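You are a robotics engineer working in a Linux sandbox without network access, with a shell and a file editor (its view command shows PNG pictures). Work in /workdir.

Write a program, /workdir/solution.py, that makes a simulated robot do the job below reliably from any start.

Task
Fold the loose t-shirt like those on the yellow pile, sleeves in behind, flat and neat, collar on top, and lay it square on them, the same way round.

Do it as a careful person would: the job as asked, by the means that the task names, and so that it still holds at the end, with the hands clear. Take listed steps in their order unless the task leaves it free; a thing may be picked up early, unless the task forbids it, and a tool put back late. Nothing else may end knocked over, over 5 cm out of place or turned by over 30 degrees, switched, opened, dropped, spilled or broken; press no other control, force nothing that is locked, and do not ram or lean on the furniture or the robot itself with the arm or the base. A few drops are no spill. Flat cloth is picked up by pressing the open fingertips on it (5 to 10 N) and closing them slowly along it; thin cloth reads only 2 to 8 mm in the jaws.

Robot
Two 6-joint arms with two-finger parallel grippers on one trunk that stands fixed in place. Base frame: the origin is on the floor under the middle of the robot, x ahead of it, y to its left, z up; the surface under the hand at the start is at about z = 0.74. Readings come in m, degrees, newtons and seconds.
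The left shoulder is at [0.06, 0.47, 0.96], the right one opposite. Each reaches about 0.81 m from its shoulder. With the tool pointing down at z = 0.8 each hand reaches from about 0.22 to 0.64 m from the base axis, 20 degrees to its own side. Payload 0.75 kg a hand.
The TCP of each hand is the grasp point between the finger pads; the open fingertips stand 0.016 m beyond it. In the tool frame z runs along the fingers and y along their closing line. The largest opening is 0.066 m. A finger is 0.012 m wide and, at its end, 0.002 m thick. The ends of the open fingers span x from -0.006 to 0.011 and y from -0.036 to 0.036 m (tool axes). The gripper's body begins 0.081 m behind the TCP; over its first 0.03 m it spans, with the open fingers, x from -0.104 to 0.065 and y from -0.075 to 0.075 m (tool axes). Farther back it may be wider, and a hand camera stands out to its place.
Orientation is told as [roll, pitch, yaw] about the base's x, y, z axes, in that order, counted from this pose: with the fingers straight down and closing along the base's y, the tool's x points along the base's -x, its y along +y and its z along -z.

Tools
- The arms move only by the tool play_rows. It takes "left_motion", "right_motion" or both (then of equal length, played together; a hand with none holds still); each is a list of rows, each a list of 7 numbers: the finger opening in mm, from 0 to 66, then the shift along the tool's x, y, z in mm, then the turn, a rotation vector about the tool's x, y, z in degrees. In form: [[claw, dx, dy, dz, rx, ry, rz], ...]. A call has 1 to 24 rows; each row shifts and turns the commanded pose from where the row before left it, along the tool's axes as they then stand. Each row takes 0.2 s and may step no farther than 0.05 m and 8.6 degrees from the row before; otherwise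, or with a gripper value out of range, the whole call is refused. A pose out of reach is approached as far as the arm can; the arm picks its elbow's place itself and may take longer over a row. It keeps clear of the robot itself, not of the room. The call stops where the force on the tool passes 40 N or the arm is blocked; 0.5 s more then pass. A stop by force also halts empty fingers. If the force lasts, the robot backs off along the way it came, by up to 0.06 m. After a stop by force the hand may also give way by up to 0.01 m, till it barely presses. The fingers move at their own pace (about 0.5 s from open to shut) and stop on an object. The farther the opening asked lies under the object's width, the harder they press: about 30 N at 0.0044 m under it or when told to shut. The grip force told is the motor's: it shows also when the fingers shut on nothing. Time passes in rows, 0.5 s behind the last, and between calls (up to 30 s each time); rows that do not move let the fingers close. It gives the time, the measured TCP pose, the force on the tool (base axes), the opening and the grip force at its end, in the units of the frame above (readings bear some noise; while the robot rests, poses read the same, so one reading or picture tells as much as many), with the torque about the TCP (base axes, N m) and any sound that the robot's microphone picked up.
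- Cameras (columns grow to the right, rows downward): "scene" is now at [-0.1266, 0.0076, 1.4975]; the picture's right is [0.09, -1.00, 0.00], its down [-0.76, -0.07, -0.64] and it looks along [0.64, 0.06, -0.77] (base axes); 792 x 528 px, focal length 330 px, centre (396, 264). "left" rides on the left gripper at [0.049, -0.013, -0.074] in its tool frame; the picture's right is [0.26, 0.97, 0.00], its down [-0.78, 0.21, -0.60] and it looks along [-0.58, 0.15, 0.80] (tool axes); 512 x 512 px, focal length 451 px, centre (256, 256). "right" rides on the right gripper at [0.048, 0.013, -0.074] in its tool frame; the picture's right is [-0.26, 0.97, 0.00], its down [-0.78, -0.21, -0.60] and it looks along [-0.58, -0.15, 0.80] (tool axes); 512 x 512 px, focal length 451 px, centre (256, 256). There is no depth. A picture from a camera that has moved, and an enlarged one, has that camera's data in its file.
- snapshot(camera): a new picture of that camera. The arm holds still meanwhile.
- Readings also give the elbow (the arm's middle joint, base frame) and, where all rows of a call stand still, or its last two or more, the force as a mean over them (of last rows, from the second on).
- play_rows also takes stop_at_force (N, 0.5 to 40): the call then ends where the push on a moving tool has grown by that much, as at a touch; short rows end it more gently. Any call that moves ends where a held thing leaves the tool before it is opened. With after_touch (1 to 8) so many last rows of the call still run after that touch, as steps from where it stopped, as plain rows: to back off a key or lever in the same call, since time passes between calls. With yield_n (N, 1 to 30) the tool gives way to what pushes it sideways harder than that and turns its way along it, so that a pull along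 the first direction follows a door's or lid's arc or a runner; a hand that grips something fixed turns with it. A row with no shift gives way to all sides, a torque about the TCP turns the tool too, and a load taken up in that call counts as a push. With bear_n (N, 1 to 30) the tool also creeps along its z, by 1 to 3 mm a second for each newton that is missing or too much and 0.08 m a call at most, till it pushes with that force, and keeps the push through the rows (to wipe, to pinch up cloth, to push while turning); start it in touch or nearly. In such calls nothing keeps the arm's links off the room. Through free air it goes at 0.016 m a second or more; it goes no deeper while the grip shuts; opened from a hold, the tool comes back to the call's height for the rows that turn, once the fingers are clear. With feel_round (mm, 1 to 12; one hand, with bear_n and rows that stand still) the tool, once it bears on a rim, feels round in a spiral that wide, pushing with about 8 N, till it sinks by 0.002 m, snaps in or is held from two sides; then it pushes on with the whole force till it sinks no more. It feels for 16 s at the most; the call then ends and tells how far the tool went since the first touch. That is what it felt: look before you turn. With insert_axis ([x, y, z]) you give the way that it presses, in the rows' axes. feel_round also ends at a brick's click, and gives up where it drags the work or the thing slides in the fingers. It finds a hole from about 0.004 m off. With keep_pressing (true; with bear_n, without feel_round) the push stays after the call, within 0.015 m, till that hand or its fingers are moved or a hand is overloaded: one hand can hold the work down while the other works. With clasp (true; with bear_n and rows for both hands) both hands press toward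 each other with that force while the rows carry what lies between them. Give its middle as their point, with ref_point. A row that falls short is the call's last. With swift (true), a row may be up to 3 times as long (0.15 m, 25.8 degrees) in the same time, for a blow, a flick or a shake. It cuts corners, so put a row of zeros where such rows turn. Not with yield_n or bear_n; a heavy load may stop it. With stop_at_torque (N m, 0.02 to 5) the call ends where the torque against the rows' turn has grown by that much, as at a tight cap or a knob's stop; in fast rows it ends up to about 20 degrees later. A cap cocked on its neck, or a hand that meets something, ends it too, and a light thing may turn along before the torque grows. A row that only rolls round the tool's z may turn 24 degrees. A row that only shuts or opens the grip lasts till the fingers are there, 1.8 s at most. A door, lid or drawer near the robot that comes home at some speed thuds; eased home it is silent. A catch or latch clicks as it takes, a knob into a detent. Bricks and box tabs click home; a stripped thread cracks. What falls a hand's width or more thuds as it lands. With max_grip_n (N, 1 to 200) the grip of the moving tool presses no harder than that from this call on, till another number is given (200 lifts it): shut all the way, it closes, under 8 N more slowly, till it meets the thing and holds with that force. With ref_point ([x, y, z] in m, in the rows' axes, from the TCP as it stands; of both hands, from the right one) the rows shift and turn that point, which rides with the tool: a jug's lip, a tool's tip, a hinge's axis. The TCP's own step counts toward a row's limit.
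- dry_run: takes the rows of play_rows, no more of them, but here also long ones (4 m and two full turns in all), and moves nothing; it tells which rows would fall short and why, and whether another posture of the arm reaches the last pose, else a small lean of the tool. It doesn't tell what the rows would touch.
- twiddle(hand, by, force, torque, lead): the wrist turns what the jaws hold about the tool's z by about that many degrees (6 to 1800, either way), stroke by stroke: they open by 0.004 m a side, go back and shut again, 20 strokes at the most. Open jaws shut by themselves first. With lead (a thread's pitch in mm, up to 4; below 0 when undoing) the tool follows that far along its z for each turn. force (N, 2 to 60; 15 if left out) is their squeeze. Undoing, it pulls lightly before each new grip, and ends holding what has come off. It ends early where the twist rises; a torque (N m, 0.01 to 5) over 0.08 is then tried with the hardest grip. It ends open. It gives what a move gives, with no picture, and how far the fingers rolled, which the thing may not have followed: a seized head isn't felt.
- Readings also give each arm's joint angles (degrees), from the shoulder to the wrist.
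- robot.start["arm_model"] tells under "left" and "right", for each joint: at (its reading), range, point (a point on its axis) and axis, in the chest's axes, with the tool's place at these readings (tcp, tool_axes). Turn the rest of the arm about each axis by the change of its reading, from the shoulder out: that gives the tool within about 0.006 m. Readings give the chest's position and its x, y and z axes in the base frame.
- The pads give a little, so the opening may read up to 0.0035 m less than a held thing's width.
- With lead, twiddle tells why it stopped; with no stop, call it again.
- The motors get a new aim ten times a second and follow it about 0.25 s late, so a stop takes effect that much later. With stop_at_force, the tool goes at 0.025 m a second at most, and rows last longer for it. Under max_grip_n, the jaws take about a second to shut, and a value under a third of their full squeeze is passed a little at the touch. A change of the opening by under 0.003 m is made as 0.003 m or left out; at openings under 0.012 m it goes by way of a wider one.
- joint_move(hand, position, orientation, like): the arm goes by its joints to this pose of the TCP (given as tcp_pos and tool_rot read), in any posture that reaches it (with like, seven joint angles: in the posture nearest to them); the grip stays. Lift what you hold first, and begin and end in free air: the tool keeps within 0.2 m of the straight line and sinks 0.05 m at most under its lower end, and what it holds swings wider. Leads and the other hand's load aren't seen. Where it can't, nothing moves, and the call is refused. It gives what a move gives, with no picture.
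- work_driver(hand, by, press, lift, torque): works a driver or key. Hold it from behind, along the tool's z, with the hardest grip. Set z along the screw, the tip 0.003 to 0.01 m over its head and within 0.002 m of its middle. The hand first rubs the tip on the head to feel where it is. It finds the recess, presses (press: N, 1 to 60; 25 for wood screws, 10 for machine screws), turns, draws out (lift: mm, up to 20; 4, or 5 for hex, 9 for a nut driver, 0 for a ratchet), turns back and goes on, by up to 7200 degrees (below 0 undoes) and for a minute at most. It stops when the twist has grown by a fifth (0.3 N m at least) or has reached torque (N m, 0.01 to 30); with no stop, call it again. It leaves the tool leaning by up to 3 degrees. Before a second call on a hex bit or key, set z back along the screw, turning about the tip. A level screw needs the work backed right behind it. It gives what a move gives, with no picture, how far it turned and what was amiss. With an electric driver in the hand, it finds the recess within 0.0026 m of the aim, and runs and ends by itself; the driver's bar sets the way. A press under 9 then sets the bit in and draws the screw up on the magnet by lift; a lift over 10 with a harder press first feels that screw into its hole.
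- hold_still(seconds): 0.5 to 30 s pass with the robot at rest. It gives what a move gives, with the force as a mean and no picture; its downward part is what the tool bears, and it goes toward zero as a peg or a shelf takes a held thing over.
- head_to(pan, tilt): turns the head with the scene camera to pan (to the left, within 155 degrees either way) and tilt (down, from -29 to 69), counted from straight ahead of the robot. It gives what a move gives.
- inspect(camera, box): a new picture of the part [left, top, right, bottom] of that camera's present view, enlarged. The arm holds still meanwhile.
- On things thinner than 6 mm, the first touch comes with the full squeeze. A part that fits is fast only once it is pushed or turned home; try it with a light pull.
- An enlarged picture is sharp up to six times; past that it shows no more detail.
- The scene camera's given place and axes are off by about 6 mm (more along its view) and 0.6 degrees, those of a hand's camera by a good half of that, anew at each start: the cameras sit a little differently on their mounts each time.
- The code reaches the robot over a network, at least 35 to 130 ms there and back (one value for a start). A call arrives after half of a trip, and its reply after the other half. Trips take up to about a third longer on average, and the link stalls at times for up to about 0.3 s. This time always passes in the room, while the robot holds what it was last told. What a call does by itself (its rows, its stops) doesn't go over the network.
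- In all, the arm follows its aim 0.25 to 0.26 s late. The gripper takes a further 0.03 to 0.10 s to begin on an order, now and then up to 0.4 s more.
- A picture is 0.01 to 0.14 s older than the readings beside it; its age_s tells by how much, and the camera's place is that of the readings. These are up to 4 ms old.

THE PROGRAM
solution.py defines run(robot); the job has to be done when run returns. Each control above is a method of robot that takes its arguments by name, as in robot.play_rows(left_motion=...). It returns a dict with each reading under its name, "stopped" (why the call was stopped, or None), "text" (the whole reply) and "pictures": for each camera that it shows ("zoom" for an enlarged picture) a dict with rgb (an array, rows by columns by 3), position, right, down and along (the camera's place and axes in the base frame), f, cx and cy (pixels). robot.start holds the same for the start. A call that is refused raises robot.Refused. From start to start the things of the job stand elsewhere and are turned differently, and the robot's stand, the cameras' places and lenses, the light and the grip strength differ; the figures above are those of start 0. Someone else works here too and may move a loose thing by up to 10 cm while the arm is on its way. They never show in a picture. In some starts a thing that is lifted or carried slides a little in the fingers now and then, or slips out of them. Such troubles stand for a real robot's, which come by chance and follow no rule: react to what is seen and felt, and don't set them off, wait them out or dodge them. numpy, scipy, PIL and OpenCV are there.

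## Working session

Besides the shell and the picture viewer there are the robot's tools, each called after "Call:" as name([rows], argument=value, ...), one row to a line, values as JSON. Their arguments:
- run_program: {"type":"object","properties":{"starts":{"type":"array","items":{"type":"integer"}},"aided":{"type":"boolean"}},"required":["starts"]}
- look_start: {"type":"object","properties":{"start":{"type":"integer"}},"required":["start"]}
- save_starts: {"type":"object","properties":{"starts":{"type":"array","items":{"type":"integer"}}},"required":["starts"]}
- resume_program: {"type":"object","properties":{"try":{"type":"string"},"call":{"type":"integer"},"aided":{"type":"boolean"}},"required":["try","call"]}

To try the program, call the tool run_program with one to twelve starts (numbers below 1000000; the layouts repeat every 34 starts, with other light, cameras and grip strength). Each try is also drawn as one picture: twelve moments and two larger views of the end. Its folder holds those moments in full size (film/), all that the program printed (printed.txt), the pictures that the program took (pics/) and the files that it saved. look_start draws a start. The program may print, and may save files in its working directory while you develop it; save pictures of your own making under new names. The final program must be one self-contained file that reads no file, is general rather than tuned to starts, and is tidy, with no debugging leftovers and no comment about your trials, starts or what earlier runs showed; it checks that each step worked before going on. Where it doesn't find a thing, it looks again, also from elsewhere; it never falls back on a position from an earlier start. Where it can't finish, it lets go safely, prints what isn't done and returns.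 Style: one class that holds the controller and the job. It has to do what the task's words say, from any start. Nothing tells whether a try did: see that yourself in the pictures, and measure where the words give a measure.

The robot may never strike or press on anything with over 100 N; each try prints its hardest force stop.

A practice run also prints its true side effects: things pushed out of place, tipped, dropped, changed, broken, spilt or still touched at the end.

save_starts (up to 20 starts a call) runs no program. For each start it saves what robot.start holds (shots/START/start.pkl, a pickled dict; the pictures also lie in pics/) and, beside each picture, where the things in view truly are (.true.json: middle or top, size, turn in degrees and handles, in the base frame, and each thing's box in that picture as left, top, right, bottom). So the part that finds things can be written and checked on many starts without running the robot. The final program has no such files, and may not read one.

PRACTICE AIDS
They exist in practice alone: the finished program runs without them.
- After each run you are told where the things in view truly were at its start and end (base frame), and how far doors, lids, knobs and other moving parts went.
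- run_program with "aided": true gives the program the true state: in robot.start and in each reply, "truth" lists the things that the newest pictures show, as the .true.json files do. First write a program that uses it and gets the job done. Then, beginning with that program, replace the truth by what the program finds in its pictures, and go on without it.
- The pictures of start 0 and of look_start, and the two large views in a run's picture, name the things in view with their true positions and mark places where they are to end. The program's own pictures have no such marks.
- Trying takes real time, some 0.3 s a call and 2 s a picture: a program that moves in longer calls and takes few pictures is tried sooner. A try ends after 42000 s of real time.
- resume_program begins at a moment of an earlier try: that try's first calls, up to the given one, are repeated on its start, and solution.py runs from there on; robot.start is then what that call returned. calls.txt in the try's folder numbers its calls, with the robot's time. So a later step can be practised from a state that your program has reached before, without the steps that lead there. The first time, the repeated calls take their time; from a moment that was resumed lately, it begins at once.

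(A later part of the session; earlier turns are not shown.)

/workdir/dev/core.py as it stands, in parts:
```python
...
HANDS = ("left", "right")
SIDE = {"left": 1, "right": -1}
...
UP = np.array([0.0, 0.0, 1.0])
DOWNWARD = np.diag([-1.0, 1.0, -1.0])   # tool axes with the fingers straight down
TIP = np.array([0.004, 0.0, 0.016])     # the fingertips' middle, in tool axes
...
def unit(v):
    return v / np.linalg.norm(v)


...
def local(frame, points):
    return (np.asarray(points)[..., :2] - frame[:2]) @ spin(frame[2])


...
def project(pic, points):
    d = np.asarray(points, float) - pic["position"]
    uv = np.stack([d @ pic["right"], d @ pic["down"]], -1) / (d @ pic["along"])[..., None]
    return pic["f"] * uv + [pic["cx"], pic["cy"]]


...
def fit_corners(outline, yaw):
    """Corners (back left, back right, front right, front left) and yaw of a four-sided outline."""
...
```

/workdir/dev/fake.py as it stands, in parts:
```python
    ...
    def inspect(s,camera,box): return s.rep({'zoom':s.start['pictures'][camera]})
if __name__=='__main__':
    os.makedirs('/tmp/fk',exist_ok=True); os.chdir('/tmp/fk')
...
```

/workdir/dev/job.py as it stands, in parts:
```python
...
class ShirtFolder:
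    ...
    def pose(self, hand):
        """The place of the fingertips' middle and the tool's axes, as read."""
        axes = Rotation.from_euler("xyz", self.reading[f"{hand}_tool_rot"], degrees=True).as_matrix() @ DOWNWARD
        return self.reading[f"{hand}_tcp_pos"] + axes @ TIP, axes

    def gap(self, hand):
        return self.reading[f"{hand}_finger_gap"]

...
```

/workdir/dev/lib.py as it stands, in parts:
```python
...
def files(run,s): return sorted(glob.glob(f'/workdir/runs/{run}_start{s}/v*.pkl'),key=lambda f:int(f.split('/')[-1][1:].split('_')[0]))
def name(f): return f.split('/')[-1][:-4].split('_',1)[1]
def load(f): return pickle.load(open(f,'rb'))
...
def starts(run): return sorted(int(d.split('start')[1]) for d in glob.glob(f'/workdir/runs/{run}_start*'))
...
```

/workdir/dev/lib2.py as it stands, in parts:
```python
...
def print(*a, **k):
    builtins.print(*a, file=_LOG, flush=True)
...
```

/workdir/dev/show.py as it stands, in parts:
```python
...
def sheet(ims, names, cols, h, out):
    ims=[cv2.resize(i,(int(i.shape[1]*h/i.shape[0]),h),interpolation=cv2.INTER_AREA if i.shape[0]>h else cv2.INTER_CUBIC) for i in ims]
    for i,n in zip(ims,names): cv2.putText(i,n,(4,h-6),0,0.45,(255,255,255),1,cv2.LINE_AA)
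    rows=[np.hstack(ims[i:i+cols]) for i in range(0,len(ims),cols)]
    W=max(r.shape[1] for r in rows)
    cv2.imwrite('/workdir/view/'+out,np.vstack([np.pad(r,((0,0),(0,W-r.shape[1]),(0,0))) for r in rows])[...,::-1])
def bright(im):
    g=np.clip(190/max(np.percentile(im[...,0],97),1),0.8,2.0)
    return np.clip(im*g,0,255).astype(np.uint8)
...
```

View /workdir/view/a.png

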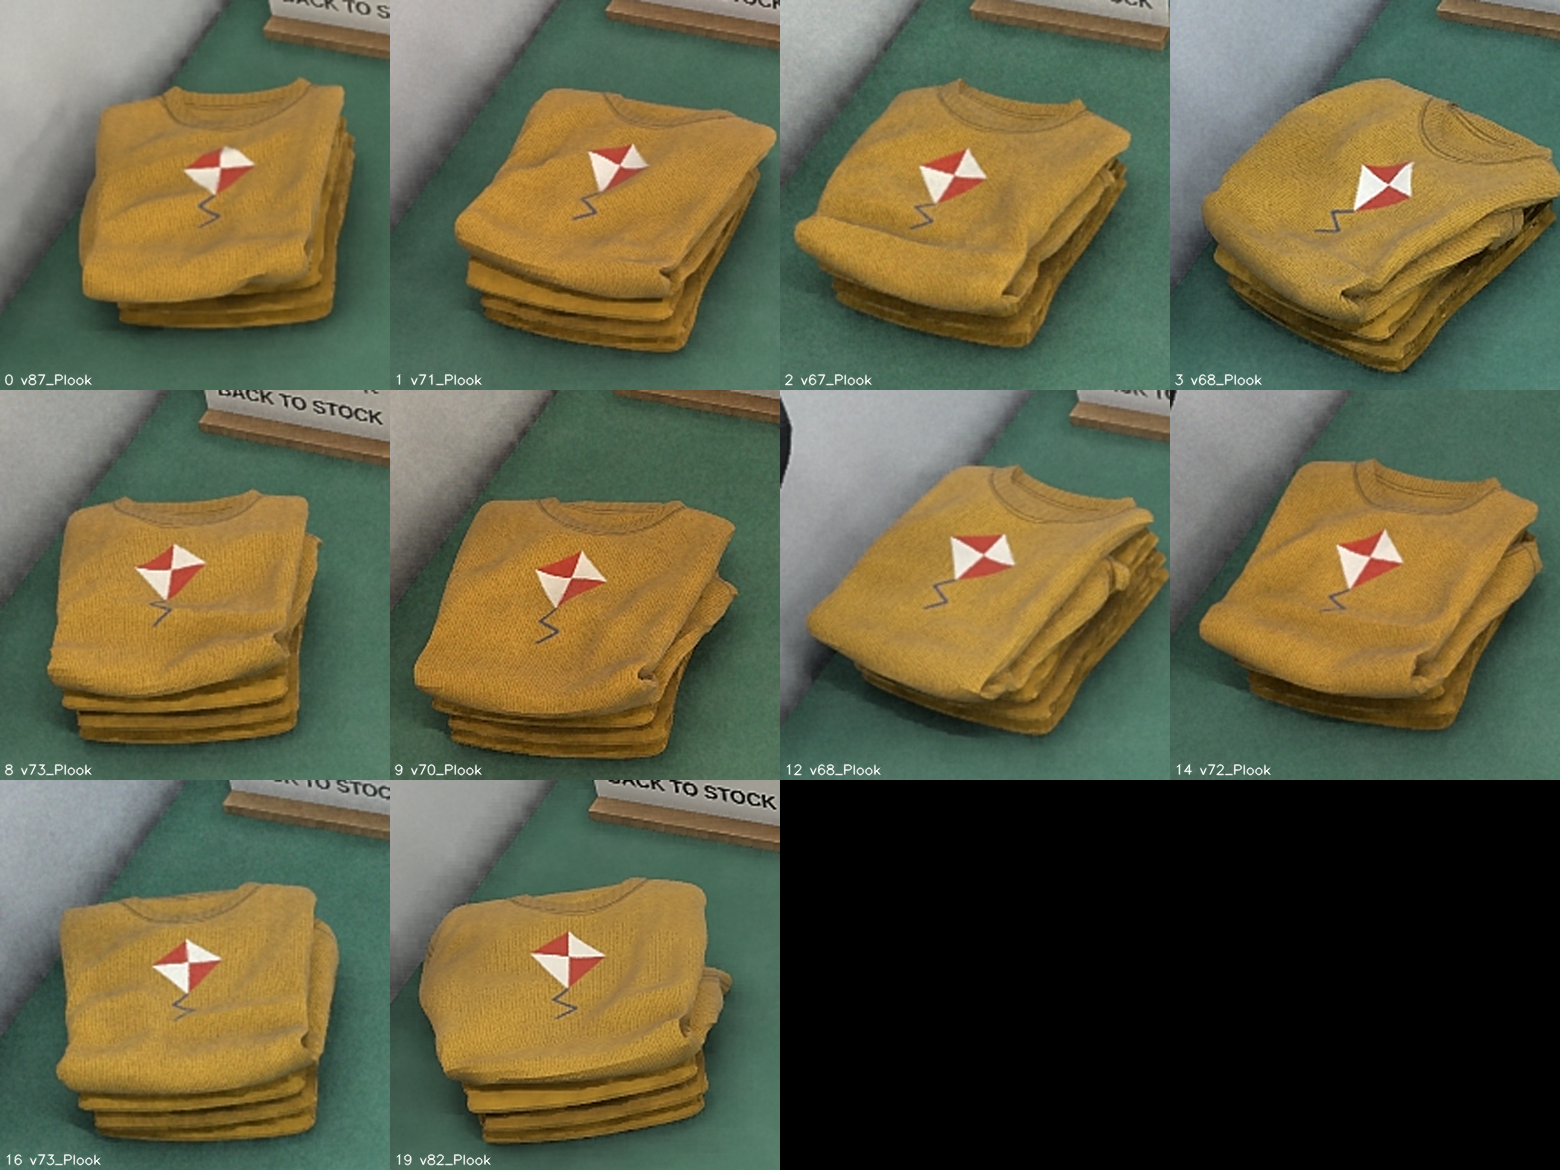

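```bash
cd /workdir/dev; cat > t21.py <<'E'
from core import *; from lib import *
run=sys.argv[1]
for s in starts(run):
    F=files(run,s); N=[name(f) for f in F]
    if 'Llift' not in N: continue
    i=max(k for k,n in enumerate(N) if n=='Llook'); out=[]
    for f in F[i:]:
        n=name(f)
        if n not in('Llook','Llift','Lhang','Lover','Lheld','Plook'): continue
        d=load(f); t=[t for t in d['truth'] if 'loose' in t['name']]
        if not t: continue
        t=t[0]; O=np.array(t['own_corners']); k=np.array(t['neck'])
        out.append(f"{n[1:3]}{d['read']['time']%100:.0f} h{1000*np.linalg.norm(O[0]-O[1]):.0f} s{1000*np.linalg.norm(O[2]-k):.0f},{1000*np.linalg.norm(O[3]-k):.0f} z{1000*(k[2]-.741):.0f}")
        if n=='Plook': break
    print(s,' | '.join(out))
E
python3 t21.py 013; python3 rows.py 013 390 3,9,19 Lhang:0@0.5,-0.05,0.86,0.16 Lhang:1@0.49,0.16,0.86,0.16 Lover:0@0.41,0.17,0.86,0.16 Plook:0@0.15 4 && echo ok
```

```text
0 lo27 h28 s102,101 z1 | li41 h35 s101,99 z1 | ha43 h110 s96,78 z1 | ha45 h131 s104,47 z18 | ov48 h148 s94,60 z6 | he50 h155 s93,60 z63 | he52 h157 s91,56 z63 | lo59 h157 s91,56 z63
1 lo74 h63 s96,107 z1 | li91 h64 s96,105 z1 | ha93 h104 s88,88 z1 | ha96 h117 s98,87 z2 | ov98 h129 s66,81 z1 | he1 h138 s68,90 z50 | lo8 h138 s69,89 z52
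2 lo75 h57 s92,111 z1 | li89 h56 s90,105 z1 | ha91 h115 s73,76 z6 | ha94 h117 s73,74 z20 | ov96 h120 s71,71 z23 | he99 h139 s72,77 z63 | lo6 h140 s72,76 z63
3 lo62 h50 s115,105 z1 | li78 h54 s114,104 z1 | ha79 h128 s93,71 z1 | ha82 h182 s100,76 z3 | ov84 h179 s89,64 z2 | he87 h192 s89,69 z55 | he88 h192 s88,69 z62 | lo95 h192 s88,69 z63
8 lo67 h97 s87,92 z1 | li84 h75 s84,88 z1 | ha85 h113 s82,89 z3 | ha88 h119 s83,90 z19 | ov90 h134 s80,90 z15 | he93 h141 s77,90 z61 | he94 h140 s75,88 z63 | lo1 h141 s77,89 z63
9 lo61 h54 s104,107 z1 | li77 h57 s102,102 z1 | ha79 h131 s87,76 z1 | ha81 h143 s93,59 z7 | ov83 h146 s75,62 z6 | he86 h165 s80,68 z57 | he87 h165 s79,67 z60 | lo93 h166 s79,67 z62
12 lo57 h47 s116,103 z1 | li74 h48 s112,99 z1 | ha75 h94 s107,87 z1 | ha78 h100 s110,84 z18 | ov80 h121 s105,78 z19 | he83 h125 s109,81 z63 | lo89 h124 s108,80 z63
14 lo73 h61 s97,114 z1 | li90 h63 s95,109 z1 | ha92 h138 s90,85 z1 | ha95 h154 s101,85 z13 | ov97 h175 s81,82 z7 | he0 h192 s84,88 z63 | lo7 h192 s82,87 z63
16 lo76 h58 s88,104 z1 | li92 h62 s89,102 z1 | ha94 h127 s85,79 z1 | ha97 h147 s93,78 z3 | ov99 h160 s77,77 z2 | he2 h175 s81,80 z55 | lo8 h175 s81,80 z57
19 lo84 h77 s99,91 z1 | li12 h83 s99,89 z1 | ha14 h170 s84,35 z1 | ha17 h123 s80,95 z1 | ov19 h133 s55,77 z1 | he22 h152 s62,94 z41 | he23 h152 s65,98 z48 | lo29 h151 s64,96 z50
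ok
```

View /workdir/view/a.png

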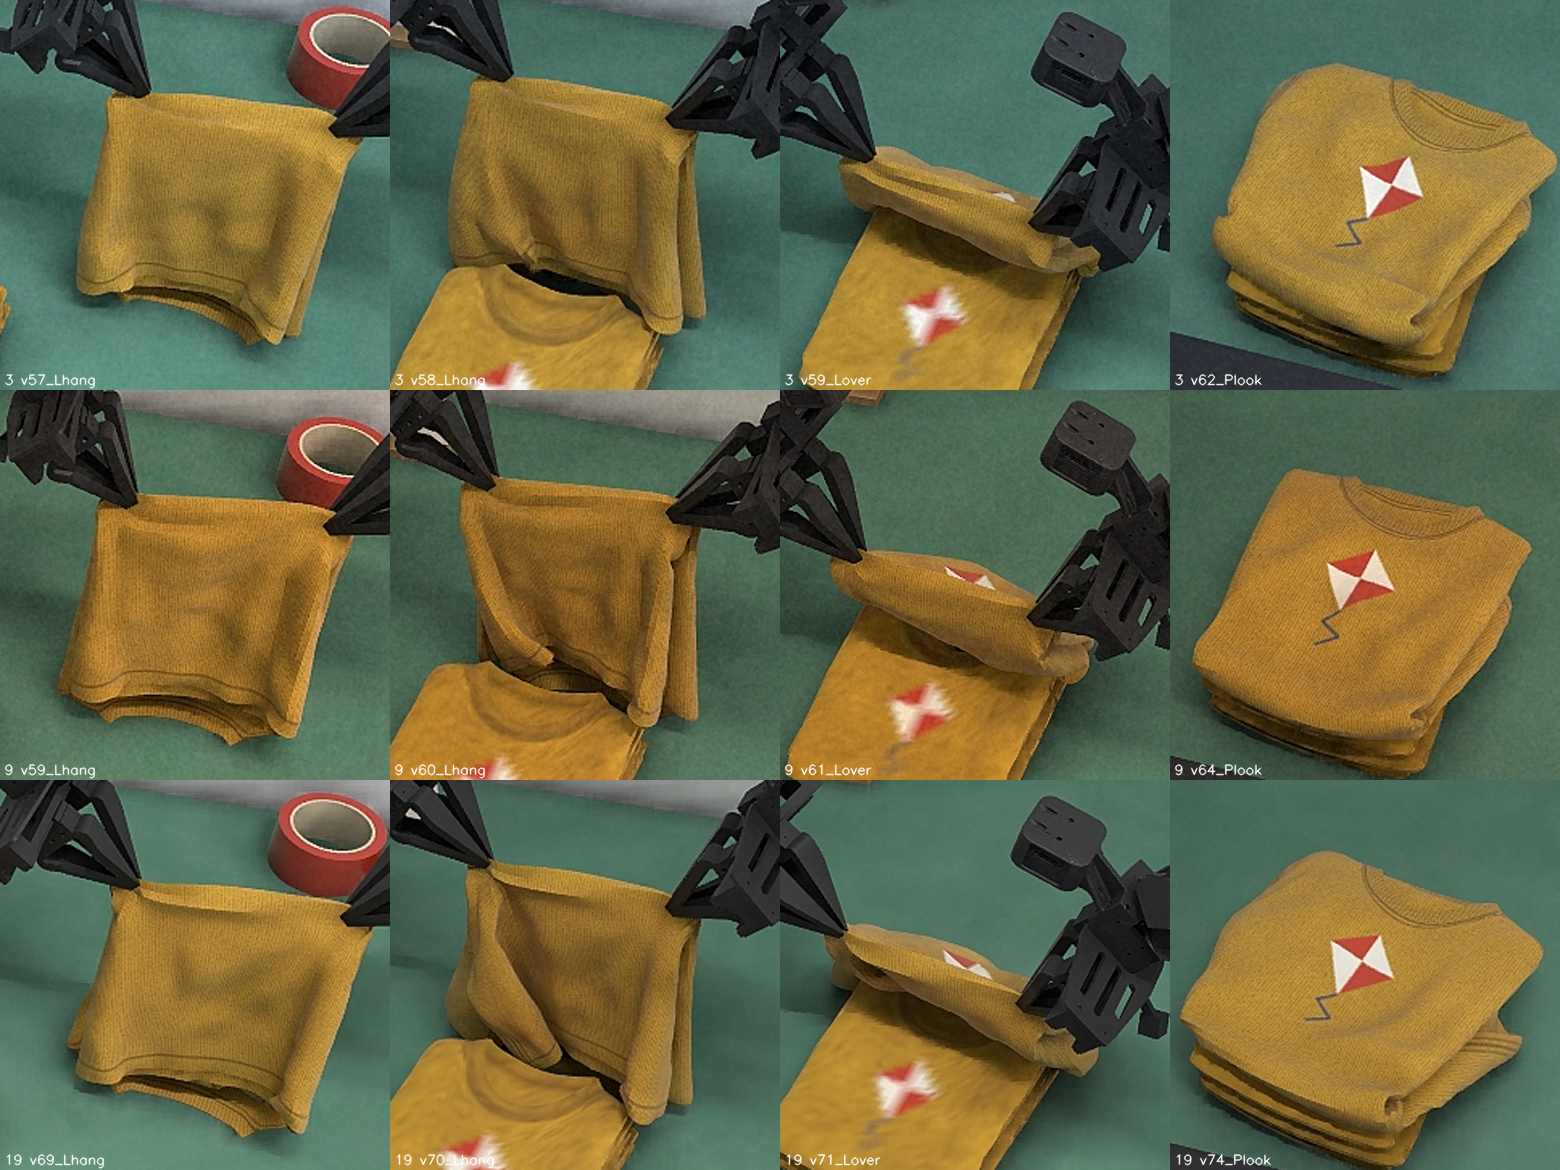

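```bash
cd /workdir/dev; f(){ sed -n "/step $2/,\$p" ../runs/013_start$1/log.txt | grep -v -E "truth|piles|^pile|^==|^moved|n=1[0-9] .*g=3[78]" | cut -c1-210 | sed 's/  */ /g; s/\[ /[/g'; }; echo S4; f 4 fold_in_half | sed -n 7,34p; echo S0; f 0 fold_in_half | sed -n 7,24p; echo S5; f 5 lay_on_pile | grep -A14 "bring pile \[-0.004" | tail -13
```

```text
S4
folded [0.498 0.016 2.686] [-218.8 84.2 -213.4 -84.2 212.9 -88.4 219.2 88.4]
bring [-0.01 0.008 2.686]
aim left False 41 [2.3 28. ] [-12.3 24.8] -1.5 1.0
aim right False 67 [19.5 -0.2] [8. -13.] -9.0 1.0
 #92 n=5 l:[0.28 0.075 0.748] e=[5 -6 11] F=[-3 5 10] g=38.6 r:[0.308 -0.067 0.752] e=[4 4 15] F=[-6 -13 19] g=38.0 
 #95 n=8 l:[0.278 0.076 0.747] e=[4 -5 8] F=[-1 0 2] g=0.0 r:[0.31 -0.065 0.754] e=[6 5 11] F=[0 -1 5] g=3.4 
 #98 n=3 l:[0.284 0.073 0.777] e=[7 -3 10] F=[0 0 1] g=38.0 
no border left
 #100 n=5 l:[0.281 0.077 0.749] e=[6 -4 12] F=[-3 6 11] g=38.4 
 #102 n=8 l:[0.279 0.078 0.746] e=[5 -3 8] F=[-2 3 4] g=0.0 
 #104 n=3 l:[0.283 0.074 0.776] e=[6 -3 9] F=[1 -2 2] g=38.0 
no border left
 #106 n=6 l:[0.276 0.08 0.838] e=[-1 4 -9] F=[0 1 -2] g=38.0 r:[0.305 -0.073 0.813] e=[1 -3 -9] F=[2 3 -3] g=26.5 
SETBACK the fingers get no hold of the cloth
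folded [0.491 0.013 2.443] [-220. 85.9 -204.5 -85.9 208.3 -88.2 216.1 88.3]
bring [-0.006 0.012 2.443]
aim left False 27 [0.2 -4.2] [-11.4 6.6] 0.0 1.0
aim right False 80 [-0.75 3. ] [7.2 -9.4] -9.0 1.0
 #113 n=5 l:[0.276 0.074 0.75 ] e=[7 -3 13] F=[-7 17 21] g=38.5 r:[0.311 -0.065 0.752] e=[6 5 15] F=[-5 -11 17] g=37.4 
 #116 n=8 l:[0.272 0.074 0.747] e=[4 -3 7] F=[-2 1 1] g=0.0 r:[0.311 -0.065 0.753] e=[7 5 10] F=[1 1 6] g=8.6 
 #119 n=3 l:[0.273 0.073 0.773] e=[3 0 6] F=[-3 3 2] g=38.0 
aim left False 30 [-11.6 16. ] [-23.1 24.7] 0.0 1.0
 #121 n=5 l:[0.265 0.081 0.748] e=[8 -5 11] F=[-2 7 12] g=38.4 
 #123 n=8 l:[0.255 0.08 0.746] e=[-2 -6 9] F=[-12 13 19] g=0.0 
 #125 n=3 l:[0.266 0.077 0.774] e=[6 -3 7] F=[-1 1 2] g=38.0 
aim left False 25 [3.4 -3.8] [-19.3 12.7] 0.7 1.0
 #127 n=6 l:[0.26 0.083 0.838] e=[0 2 -9] F=[-1 0 -3] g=38.0 r:[0.306 -0.073 0.813] e=[2 -3 -9] F=[2 1 -4] g=25.5 
SETBACK the fingers get no hold of the cloth
S0
folded [0.494 0.004 0.762] [-211.7 73.8 -215.1 -73.7 214.8 -85.9 212. 85.9]
bring [-0.008 0.005 0.762]
aim left False 48 [-0.2 17.7] [-8.2 28.8] -0.4 1.0
aim right False 73 [0.5 14.4] [-5.8 5. ] 0.8 1.0
 #69 n=5 l:[0.286 0.081 0.745] e=[3 -4 8] F=[1 -2 2] g=38.1 r:[0.289 -0.06 0.75 ] e=[3 5 13] F=[-3 -4 10] g=36.7 
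 #72 n=8 l:[0.285 0.082 0.744] e=[1 -3 7] F=[-2 1 5] g=0.3 r:[0.289 -0.059 0.75 ] e=[3 6 10] F=[0 0 6] g=3.5 
 #75 n=3 l:[0.288 0.079 0.774] e=[2 -2 7] F=[-1 1 3] g=38.1 
aim left False 28 [-4. 2.6] [-12.1 22.5] -6.4 0.89
 #77 n=5 l:[0.284 0.084 0.746] e=[5 -3 8] F=[0 4 6] g=38.5 
 #79 n=8 l:[0.274 0.082 0.744] e=[-6 -5 9] F=[-5 6 10] g=10.5 ['stopped in row 7 (left hand): the force on the tool passed its limit at 50 N (the readings are from after the stop); the commanded pose is now 
 #80 n=3 l:[0.277 0.081 0.744] e=[3 -1 11] F=[-3 5 8] g=0.0 ['stopped in row 3 (left hand): the force on the tool passed its limit at 54 N (the readings are from after the stop); the commanded pose is now t
 #81 n=2 l:[0.28 0.079 0.744] e=[3 -1 11] F=[-8 16 21] g=0.0 
 #83 n=3 l:[0.284 0.082 0.772] e=[2 -1 5] F=[0 0 2] g=38.1 
aim left False 30 [-3.6 -16. ] [-15.7 5.2] 0.0 1.0
 #85 n=6 l:[0.279 0.087 0.833] e=[-3 5 -14] F=[0 1 -3] g=38.1 r:[0.288 -0.063 0.82 ] e=[1 3 0] F=[2 2 -2] g=25.5 
SETBACK the fingers get no hold of the cloth
folded [0.485 0.001 -0.342] [-210.3 77. -211.2 -77. 210.9 -85.8 210.7 85.8]
bring [-0.017 0.01 -0.342]
S5
aim right False 33 [-8. -28.8] [-15.3 -43. ] 0.0 0.91
 #115 n=5 l:[0.517 0.026 0.745] e=[2 -3 7] F=[0 1 2] g=38.4 r:[0.521 -0.135 0.746] e=[1 5 8] F=[0 1 1] g=40.9 
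 #118 n=9 l:[0.516 0.026 0.738] e=[2 -3 5] F=[0 1 3] g=2.3 r:[0.52 -0.136 0.74 ] e=[0 4 5] F=[-1 -1 1] g=0.0 
 #121 n=3 r:[0.518 -0.137 0.776] e=[-6 0 -7] F=[-3 -1 -1] g=40.1 
aim right False 60 [-9.5 7.3] [-24.5 -21.3] -13.1 0.82
 #123 n=5 r:[0.513 -0.134 0.746] e=[2 3 8] F=[1 -1 2] g=40.1 
 #125 n=9 r:[0.511 -0.133 0.738] e=[0 3 5] F=[1 0 0] g=0.0 
 #127 n=3 r:[0.509 -0.131 0.778] e=[-6 2 -5] F=[-2 -1 0] g=40.1 
aim right False 52 [0.7 5.8] [-23.9 -19.1] -9.3 0.79
 #129 n=6 l:[0.513 0.028 0.791] e=[-2 -1 -21] F=[8 -5 -3] g=26.2 r:[0.509 -0.133 0.843] e=[-6 1 -20] F=[-1 0 -3] g=40.1 
SETBACK the fingers get no hold of the cloth
folded [0.425 -0.044 177.736] [-120.8 84.1 -109.1 -85.1 113.2 -115.8 116.7 116.9]
bring [-0.015 -0.017 -2.264]
```

```bash
cd /workdir/dev; cat > t22.py <<'E'
import sys; from show import *; from lib import *
ims=[];names=[]
for a in sys.argv[3:]:
    s,n,i=a.split(':')
    f=get(sys.argv[1],int(s),n)[int(i)]; ims.append(bright(load(f)['pic']['rgb'])); names.append(s+' '+f.split('/')[-1][:-4])
sheet(ims,names,int(sys.argv[2]),390,'a.png')
E
python3 t22.py 013 4 4:Hpressed_left:0 4:Hpinched_left:0 4:Hpressed_right:0 4:Hpinched_right:0 0:Hpressed_left:0 0:Hpinched_left:0 0:Hpressed_right:0 0:Hpinched_right:0 5:Lpressed_left:0 5:Lpinched_left:0 5:Lpressed_right:0 5:Lpinched_right:0 9:Lpressed_left:0 9:Lpinched_left:0 9:Lpressed_right:0 9:Lpinched_right:0 && echo ok
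```

```text
ok
```

View /workdir/view/a.png

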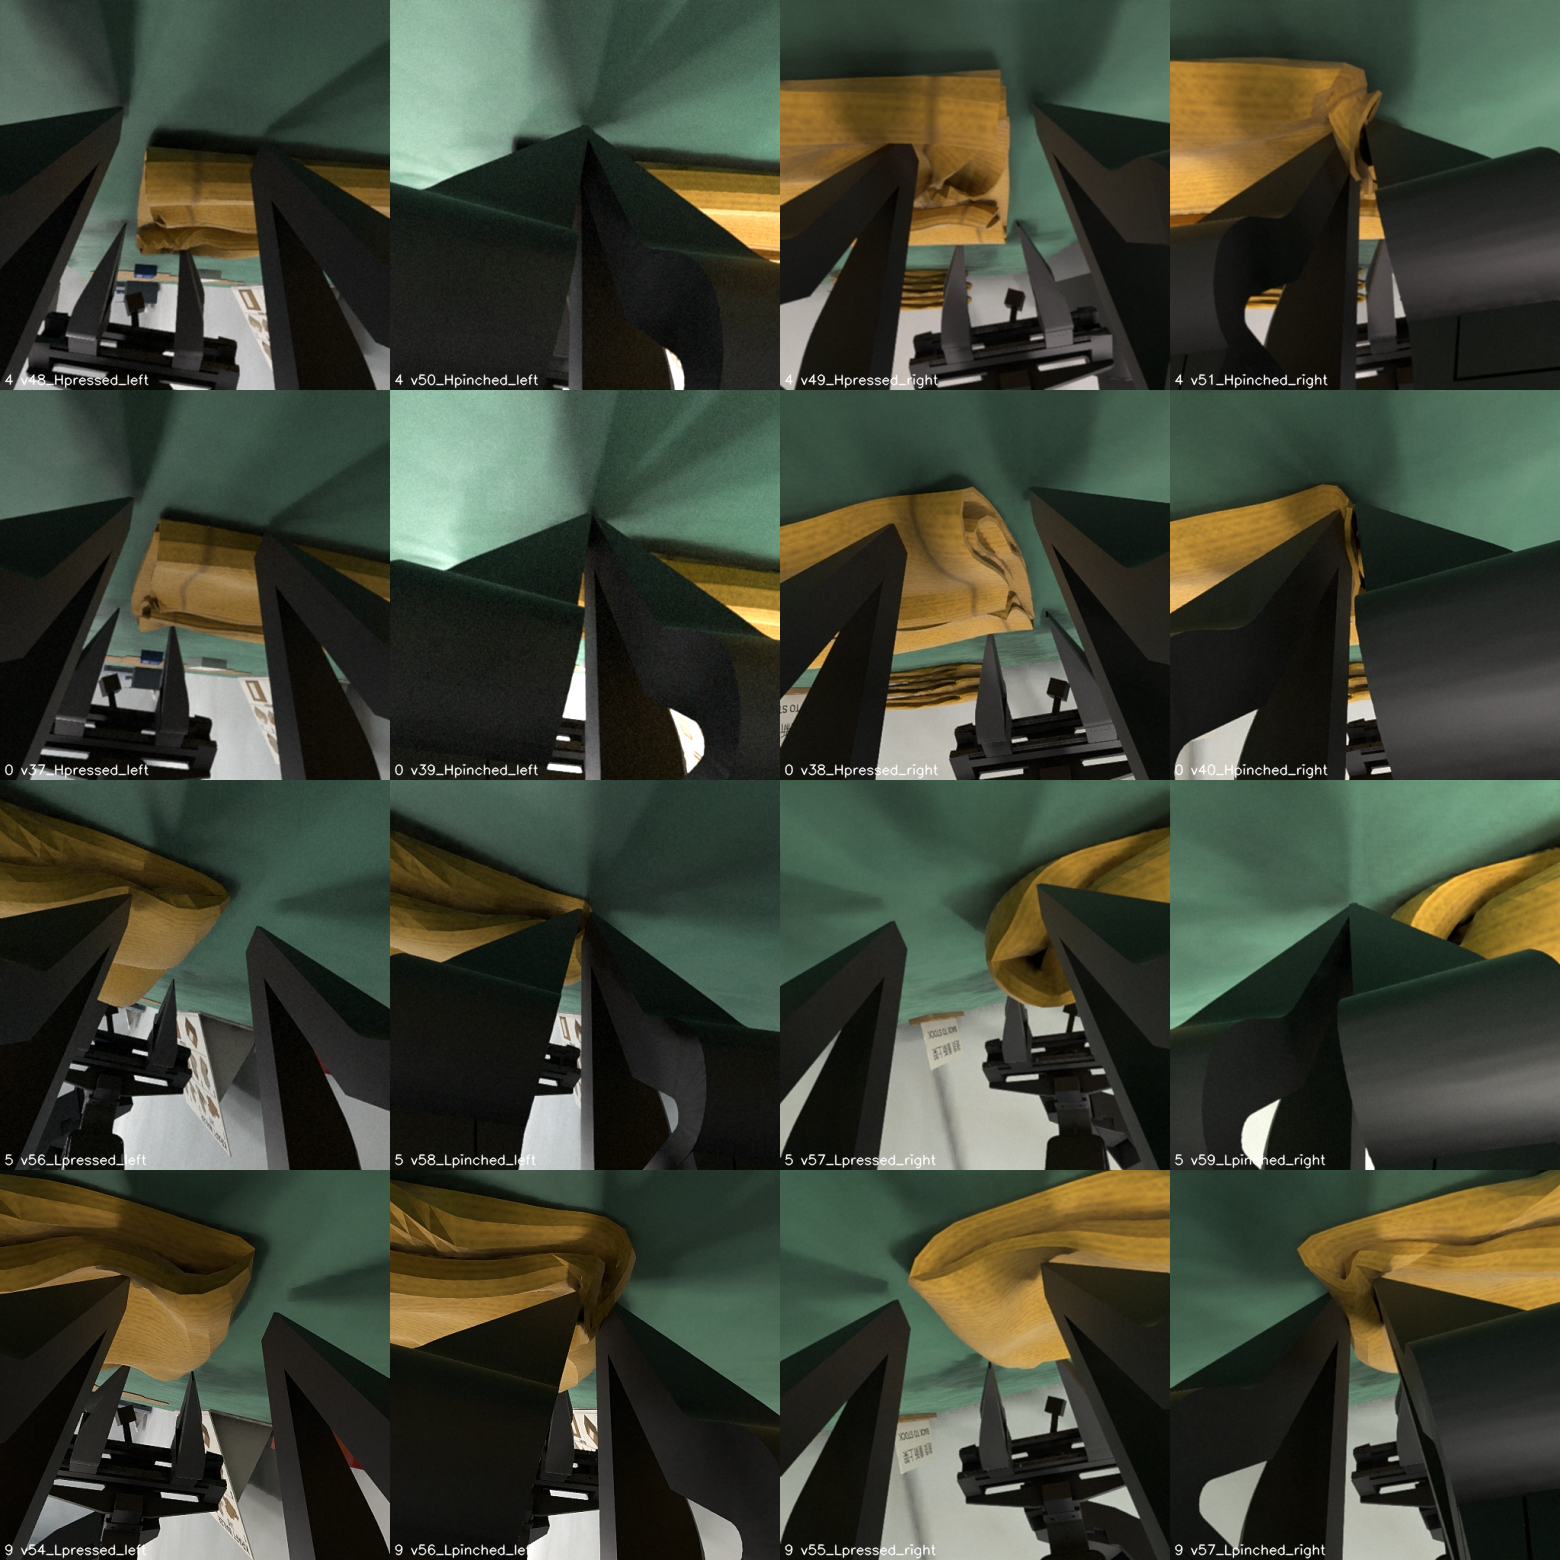

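```bash
cd /workdir/dev; cat > t23.py <<'E'
import sys; from show import *; from lib import *; from core import *
def pose(r,h):
    ax=Rotation.from_euler("xyz",r[h+"_tool_rot"],degrees=True).as_matrix()@DOWNWARD
    return r[h+'_tcp_pos']+ax@TIP,ax,r[h+'_finger_gap']
def find_tips(pic, tip, axes, gap, dbg=None):
    """How far ahead, along the way that leaned fingers point, a picture from above shows their tips; or None."""
    ahead = unit(axes[:, 2] * [1, 1, 0])
    a, b = np.meshgrid(np.arange(-0.04, 0.035, 0.001), np.arange(-0.05, 0.05, 0.001))
    uv = project(pic, tip + a[..., None] * ahead + b[..., None] * np.cross(UP, ahead)).astype(np.float32)
    r, g, b = cv2.split(cv2.remap(cv2.GaussianBlur(pic["rgb"].astype(np.float32), (0, 0), 0.8), uv[..., 0], uv[..., 1], cv2.INTER_LINEAR))
    tint = np.maximum(r, g) - np.minimum(r, b)
    low,high=np.percentile(tint,[2,50]); 
    grey = (tint < 0.22 * np.maximum(r,g)+4) & (np.maximum(r,g)<0.6*np.percentile(np.maximum(r,g),70))
    n, labels = cv2.connectedComponents(grey.astype(np.uint8))
    fingers = np.isin(labels, np.setdiff1d(labels[:, 0], 0))
    if dbg is not None: dbg.append(np.dstack([r,g,b]).astype(np.uint8)); dbg.append(np.dstack([255*fingers,100*grey,100*grey]).astype(np.uint8))
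    if not fingers.any() or fingers[:,-1].any(): return None
    return a[fingers].max()
if __name__=='__main__':
  ims=[];names=[]
  for run,st in (('013','H'),('013','L'),('012','H')):
    for s in starts(run):
        F=files(run,s); N=[name(f) for f in F]
        if st+'pressed_left' not in N: continue
        i=N.index(st+'pressed_left'); j=max(k for k in range(i) if N[k]==st+'hover'); d=load(F[j]); p=load(F[i]); out=[]
        for h in HANDS:
            dbg=[]; tip,ax,gap=pose(d['read'],h); e=find_tips(d['pic'],tip,ax,gap,dbg)
            if run=='013' : ims.append(cv2.resize(np.hstack([bright(dbg[0]),dbg[1]]),(300,300),interpolation=cv2.INTER_NEAREST)); names.append(f'{s}{st}{h[0]}')
            c,yaw=fit_corners(d['outline'],0); fr=np.r_[c.mean(0),yaw]; t2=pose(p['read'],h)[0]; v=local(fr,t2)[1]*SIDE[h]
            out.append(f"{h[0]} e={None if e is None else round(1000*e)} v_read={1000*v:.0f} v_true={0 if e is None else 1000*(v-e):.0f}")
        print(run,st,s,*out)
  sheet(ims,names,8,195,'a.png')
E
python3 t23.py && echo ok
```

```text
013 H 0 l e=-1 v_read=80 v_true=81 r e=7 v_read=61 v_true=54
013 H 1 l e=19 v_read=81 v_true=62 r e=2 v_read=48 v_true=46
013 H 2 l e=None v_read=55 v_true=0 r e=16 v_read=73 v_true=57
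013 H 3 l e=11 v_read=65 v_true=54 r e=11 v_read=57 v_true=46
013 H 4 l e=None v_read=70 v_true=0 r e=23 v_read=73 v_true=50
013 H 5 l e=None v_read=67 v_true=0 r e=6 v_read=74 v_true=68
013 H 8 l e=None v_read=53 v_true=0 r e=13 v_read=81 v_true=68
013 H 9 l e=None v_read=61 v_true=0 r e=14 v_read=65 v_true=51
013 H 12 l e=7 v_read=68 v_true=61 r e=-5 v_read=53 v_true=58
013 H 14 l e=8 v_read=69 v_true=61 r e=10 v_read=56 v_true=46
013 H 16 l e=None v_read=64 v_true=0 r e=13 v_read=63 v_true=50
013 H 19 l e=5 v_read=59 v_true=54 r e=18 v_read=71 v_true=53
013 L 0 l e=2 v_read=81 v_true=79 r e=4 v_read=58 v_true=54
013 L 1 l e=18 v_read=80 v_true=62 r e=-3 v_read=51 v_true=54
013 L 2 l e=-9 v_read=56 v_true=65 r e=10 v_read=76 v_true=66
013 L 3 l e=8 v_read=65 v_true=57 r e=-1 v_read=60 v_true=61
013 L 5 l e=-9 v_read=72 v_true=81 r e=4 v_read=88 v_true=84
013 L 8 l e=-8 v_read=56 v_true=64 r e=15 v_read=84 v_true=69
013 L 9 l e=5 v_read=63 v_true=58 r e=4 v_read=68 v_true=64
013 L 12 l e=8 v_read=69 v_true=61 r e=-7 v_read=50 v_true=57
013 L 14 l e=10 v_read=66 v_true=56 r e=-5 v_read=58 v_true=63
013 L 16 l e=2 v_read=65 v_true=63 r e=1 v_read=76 v_true=75
013 L 19 l e=-5 v_read=53 v_true=58 r e=15 v_read=79 v_true=64
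012 H 0 l e=None v_read=65 v_true=0 r e=11 v_read=61 v_true=50
012 H 1 l e=18 v_read=95 v_true=77 r e=0 v_read=48 v_true=48
012 H 2 l e=None v_read=61 v_true=0 r e=6 v_read=72 v_true=66
012 H 3 l e=10 v_read=64 v_true=54 r e=10 v_read=58 v_true=48
012 H 4 l e=None v_read=52 v_true=0 r e=24 v_read=72 v_true=48
012 H 8 l e=None v_read=56 v_true=0 r e=12 v_read=78 v_true=66
012 H 9 l e=None v_read=78 v_true=0 r e=17 v_read=64 v_true=47
012 H 12 l e=9 v_read=75 v_true=66 r e=6 v_read=54 v_true=48
012 H 14 l e=10 v_read=70 v_true=60 r e=11 v_read=55 v_true=44
012 H 16 l e=17 v_read=57 v_true=40 r e=11 v_read=64 v_true=53
012 H 17 l e=1 v_read=53 v_true=52 r e=12 v_read=78 v_true=66
012 H 19 l e=None v_read=54 v_true=0 r e=14 v_read=70 v_true=56
ok
```

View /workdir/view/a.png

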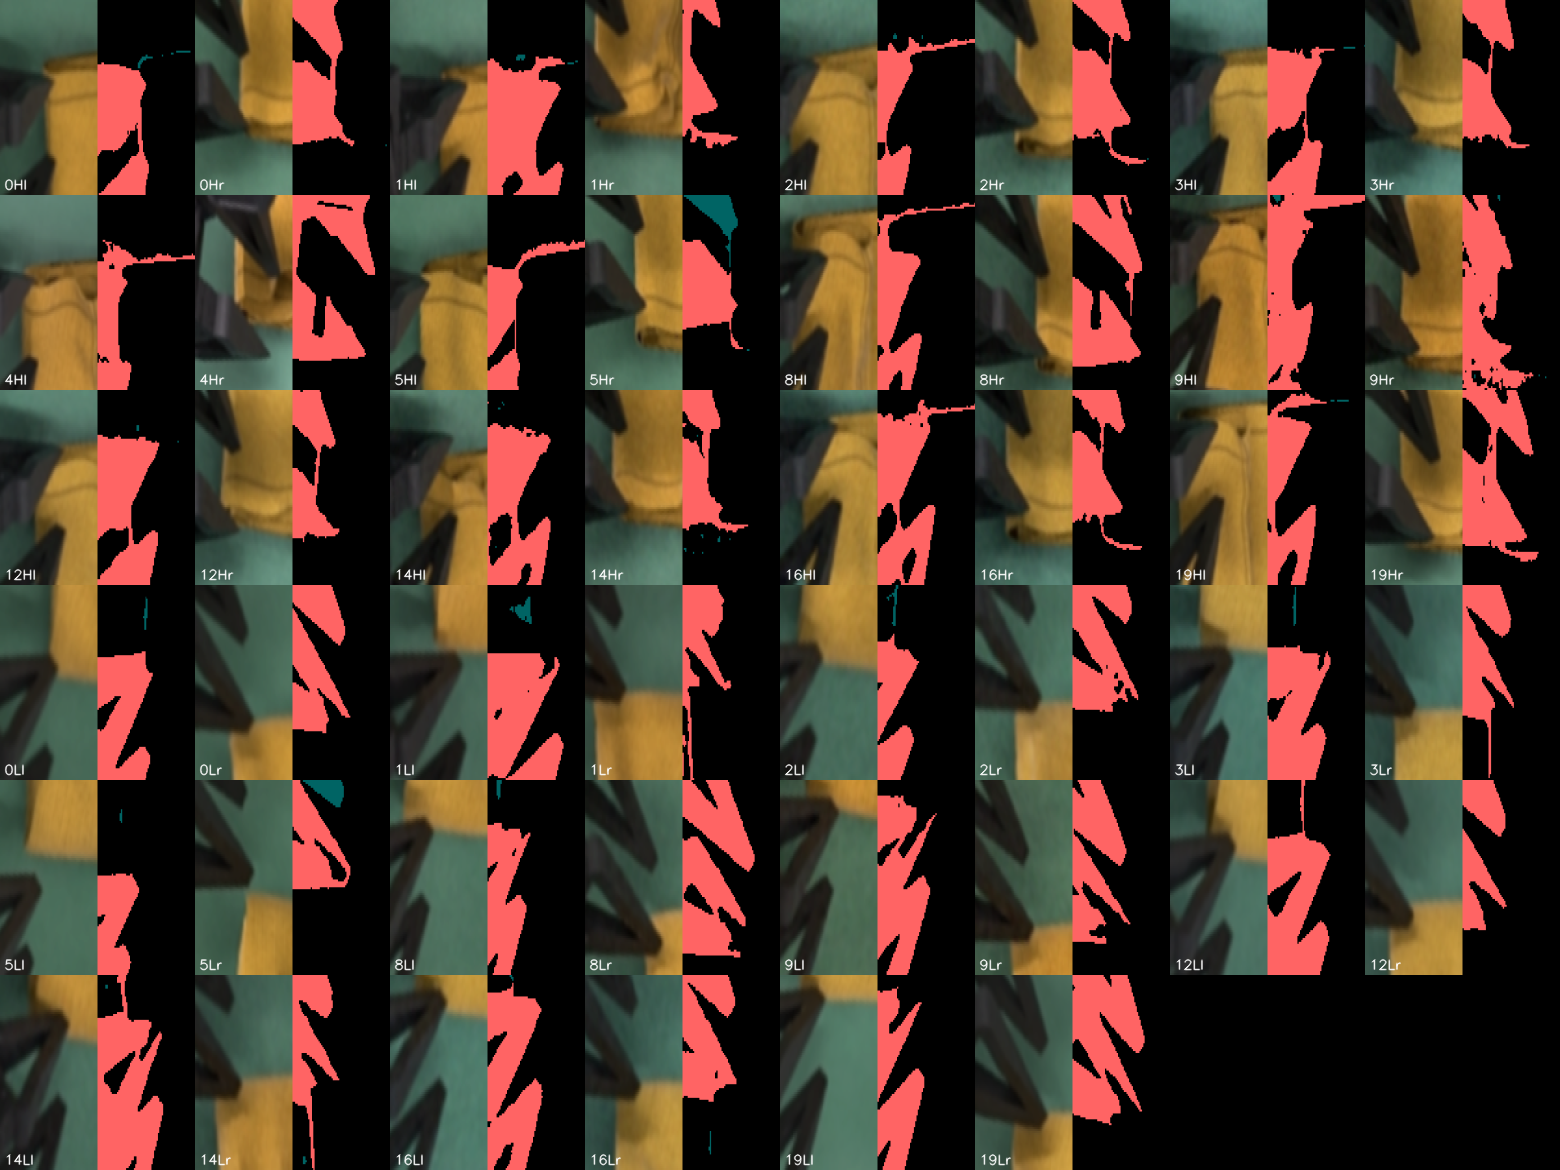

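```bash
cd /workdir/dev; sed -i 's/    n, labels = cv2.connectedComponents(grey.astype(np.uint8))/    n, labels = cv2.connectedComponents(cv2.morphologyEx(grey.astype(np.uint8), cv2.MORPH_OPEN, np.ones((5, 5), np.uint8)))/' t23.py; python3 t23.py | sed 's/v_read=[0-9]* //g' | paste - - ; grep -E "^aim|stopped" ../runs/013_start8/log.txt | sed -n 5,9p | cut -c1-330
cat > t24.py <<'E'
import sys; from show import *; from lib import *; from core import project
ims=[];names=[]
for run,s in (('013',8),('012',19),('012',4),('013',9)):
    for n in ('Hpressed_left','Hpressed_right'):
        ims.append(bright(load(get(run,s,n)[-1])['pic']['rgb'])); names.append(f'{s} {n}')
    for n,i in (('Hheld',-1),('Llook',0)):
        p=load(get(run,s,n)[i])['pic']; u,v=project(p,[.54,0,.76]).astype(int); r=int(.15*p['f']); ims.append(bright(p['rgb'][max(v-r,0):v+r,u-r:u+r])); names.append(n)
sheet(ims,names,4,390,'a.png')
E
python3 t24.py && echo ok
```

```text
013 H 0 l e=-5 v_true=85 r e=-2 v_true=63	013 H 1 l e=17 v_true=64 r e=-13 v_true=61
013 H 2 l e=-9 v_true=64 r e=3 v_true=70	013 H 3 l e=1 v_true=64 r e=-1 v_true=58
013 H 4 l e=-14 v_true=84 r e=22 v_true=51	013 H 5 l e=-15 v_true=82 r e=0 v_true=74
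013 H 8 l e=-8 v_true=61 r e=13 v_true=68	013 H 9 l e=None v_true=0 r e=5 v_true=60
013 H 12 l e=6 v_true=62 r e=-9 v_true=62	013 H 14 l e=8 v_true=61 r e=-12 v_true=68
013 H 16 l e=3 v_true=61 r e=-1 v_true=64	013 H 19 l e=-4 v_true=63 r e=13 v_true=58
013 L 0 l e=0 v_true=81 r e=0 v_true=58	013 L 1 l e=9 v_true=71 r e=-10 v_true=61
013 L 2 l e=-11 v_true=67 r e=5 v_true=71	013 L 3 l e=4 v_true=61 r e=-4 v_true=64
013 L 5 l e=-10 v_true=82 r e=-5 v_true=93	013 L 8 l e=-12 v_true=68 r e=14 v_true=70
013 L 9 l e=-1 v_true=64 r e=0 v_true=68	013 L 12 l e=6 v_true=63 r e=-8 v_true=58
013 L 14 l e=10 v_true=56 r e=-11 v_true=69	013 L 16 l e=1 v_true=64 r e=0 v_true=76
013 L 19 l e=-5 v_true=58 r e=14 v_true=65	012 H 0 l e=7 v_true=58 r e=-3 v_true=64
012 H 1 l e=17 v_true=78 r e=-11 v_true=59	012 H 2 l e=-15 v_true=76 r e=2 v_true=70
012 H 3 l e=1 v_true=63 r e=-1 v_true=59	012 H 4 l e=None v_true=0 r e=23 v_true=49
012 H 8 l e=-8 v_true=64 r e=12 v_true=66	012 H 9 l e=None v_true=0 r e=-3 v_true=67
012 H 12 l e=6 v_true=69 r e=-9 v_true=63	012 H 14 l e=9 v_true=61 r e=-13 v_true=68
012 H 16 l e=4 v_true=53 r e=-4 v_true=68	012 H 17 l e=-1 v_true=54 r e=12 v_true=66
012 H 19 l e=-3 v_true=57 r e=13 v_true=57	
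aim right False 55 [0.2 7.8] [ 17.7 -23.5] 0.0 0.96
aim left False 36 [-8.   9.5] [ 8.4 -1. ] -0.4 1.0
aim right False 84 [-7.7  6.3] [ 10.  -17.2] 0.4 1.0
  #75 n=8 l:[0.291 0.068 0.741] e=[ 3 -3  5] F=[-1  1  1] g=13.7 r:[ 0.302 -0.066  0.748] e=[ 6  5 10] F=[ 0 -2  4] g=12.5 ['stopped in row 6 (right hand): the held thing left the tool; the commanded pose is now the measured one']
aim left False 48 [4.  2.5] [12.7 -3.5] 0.0 1.0
ok
```

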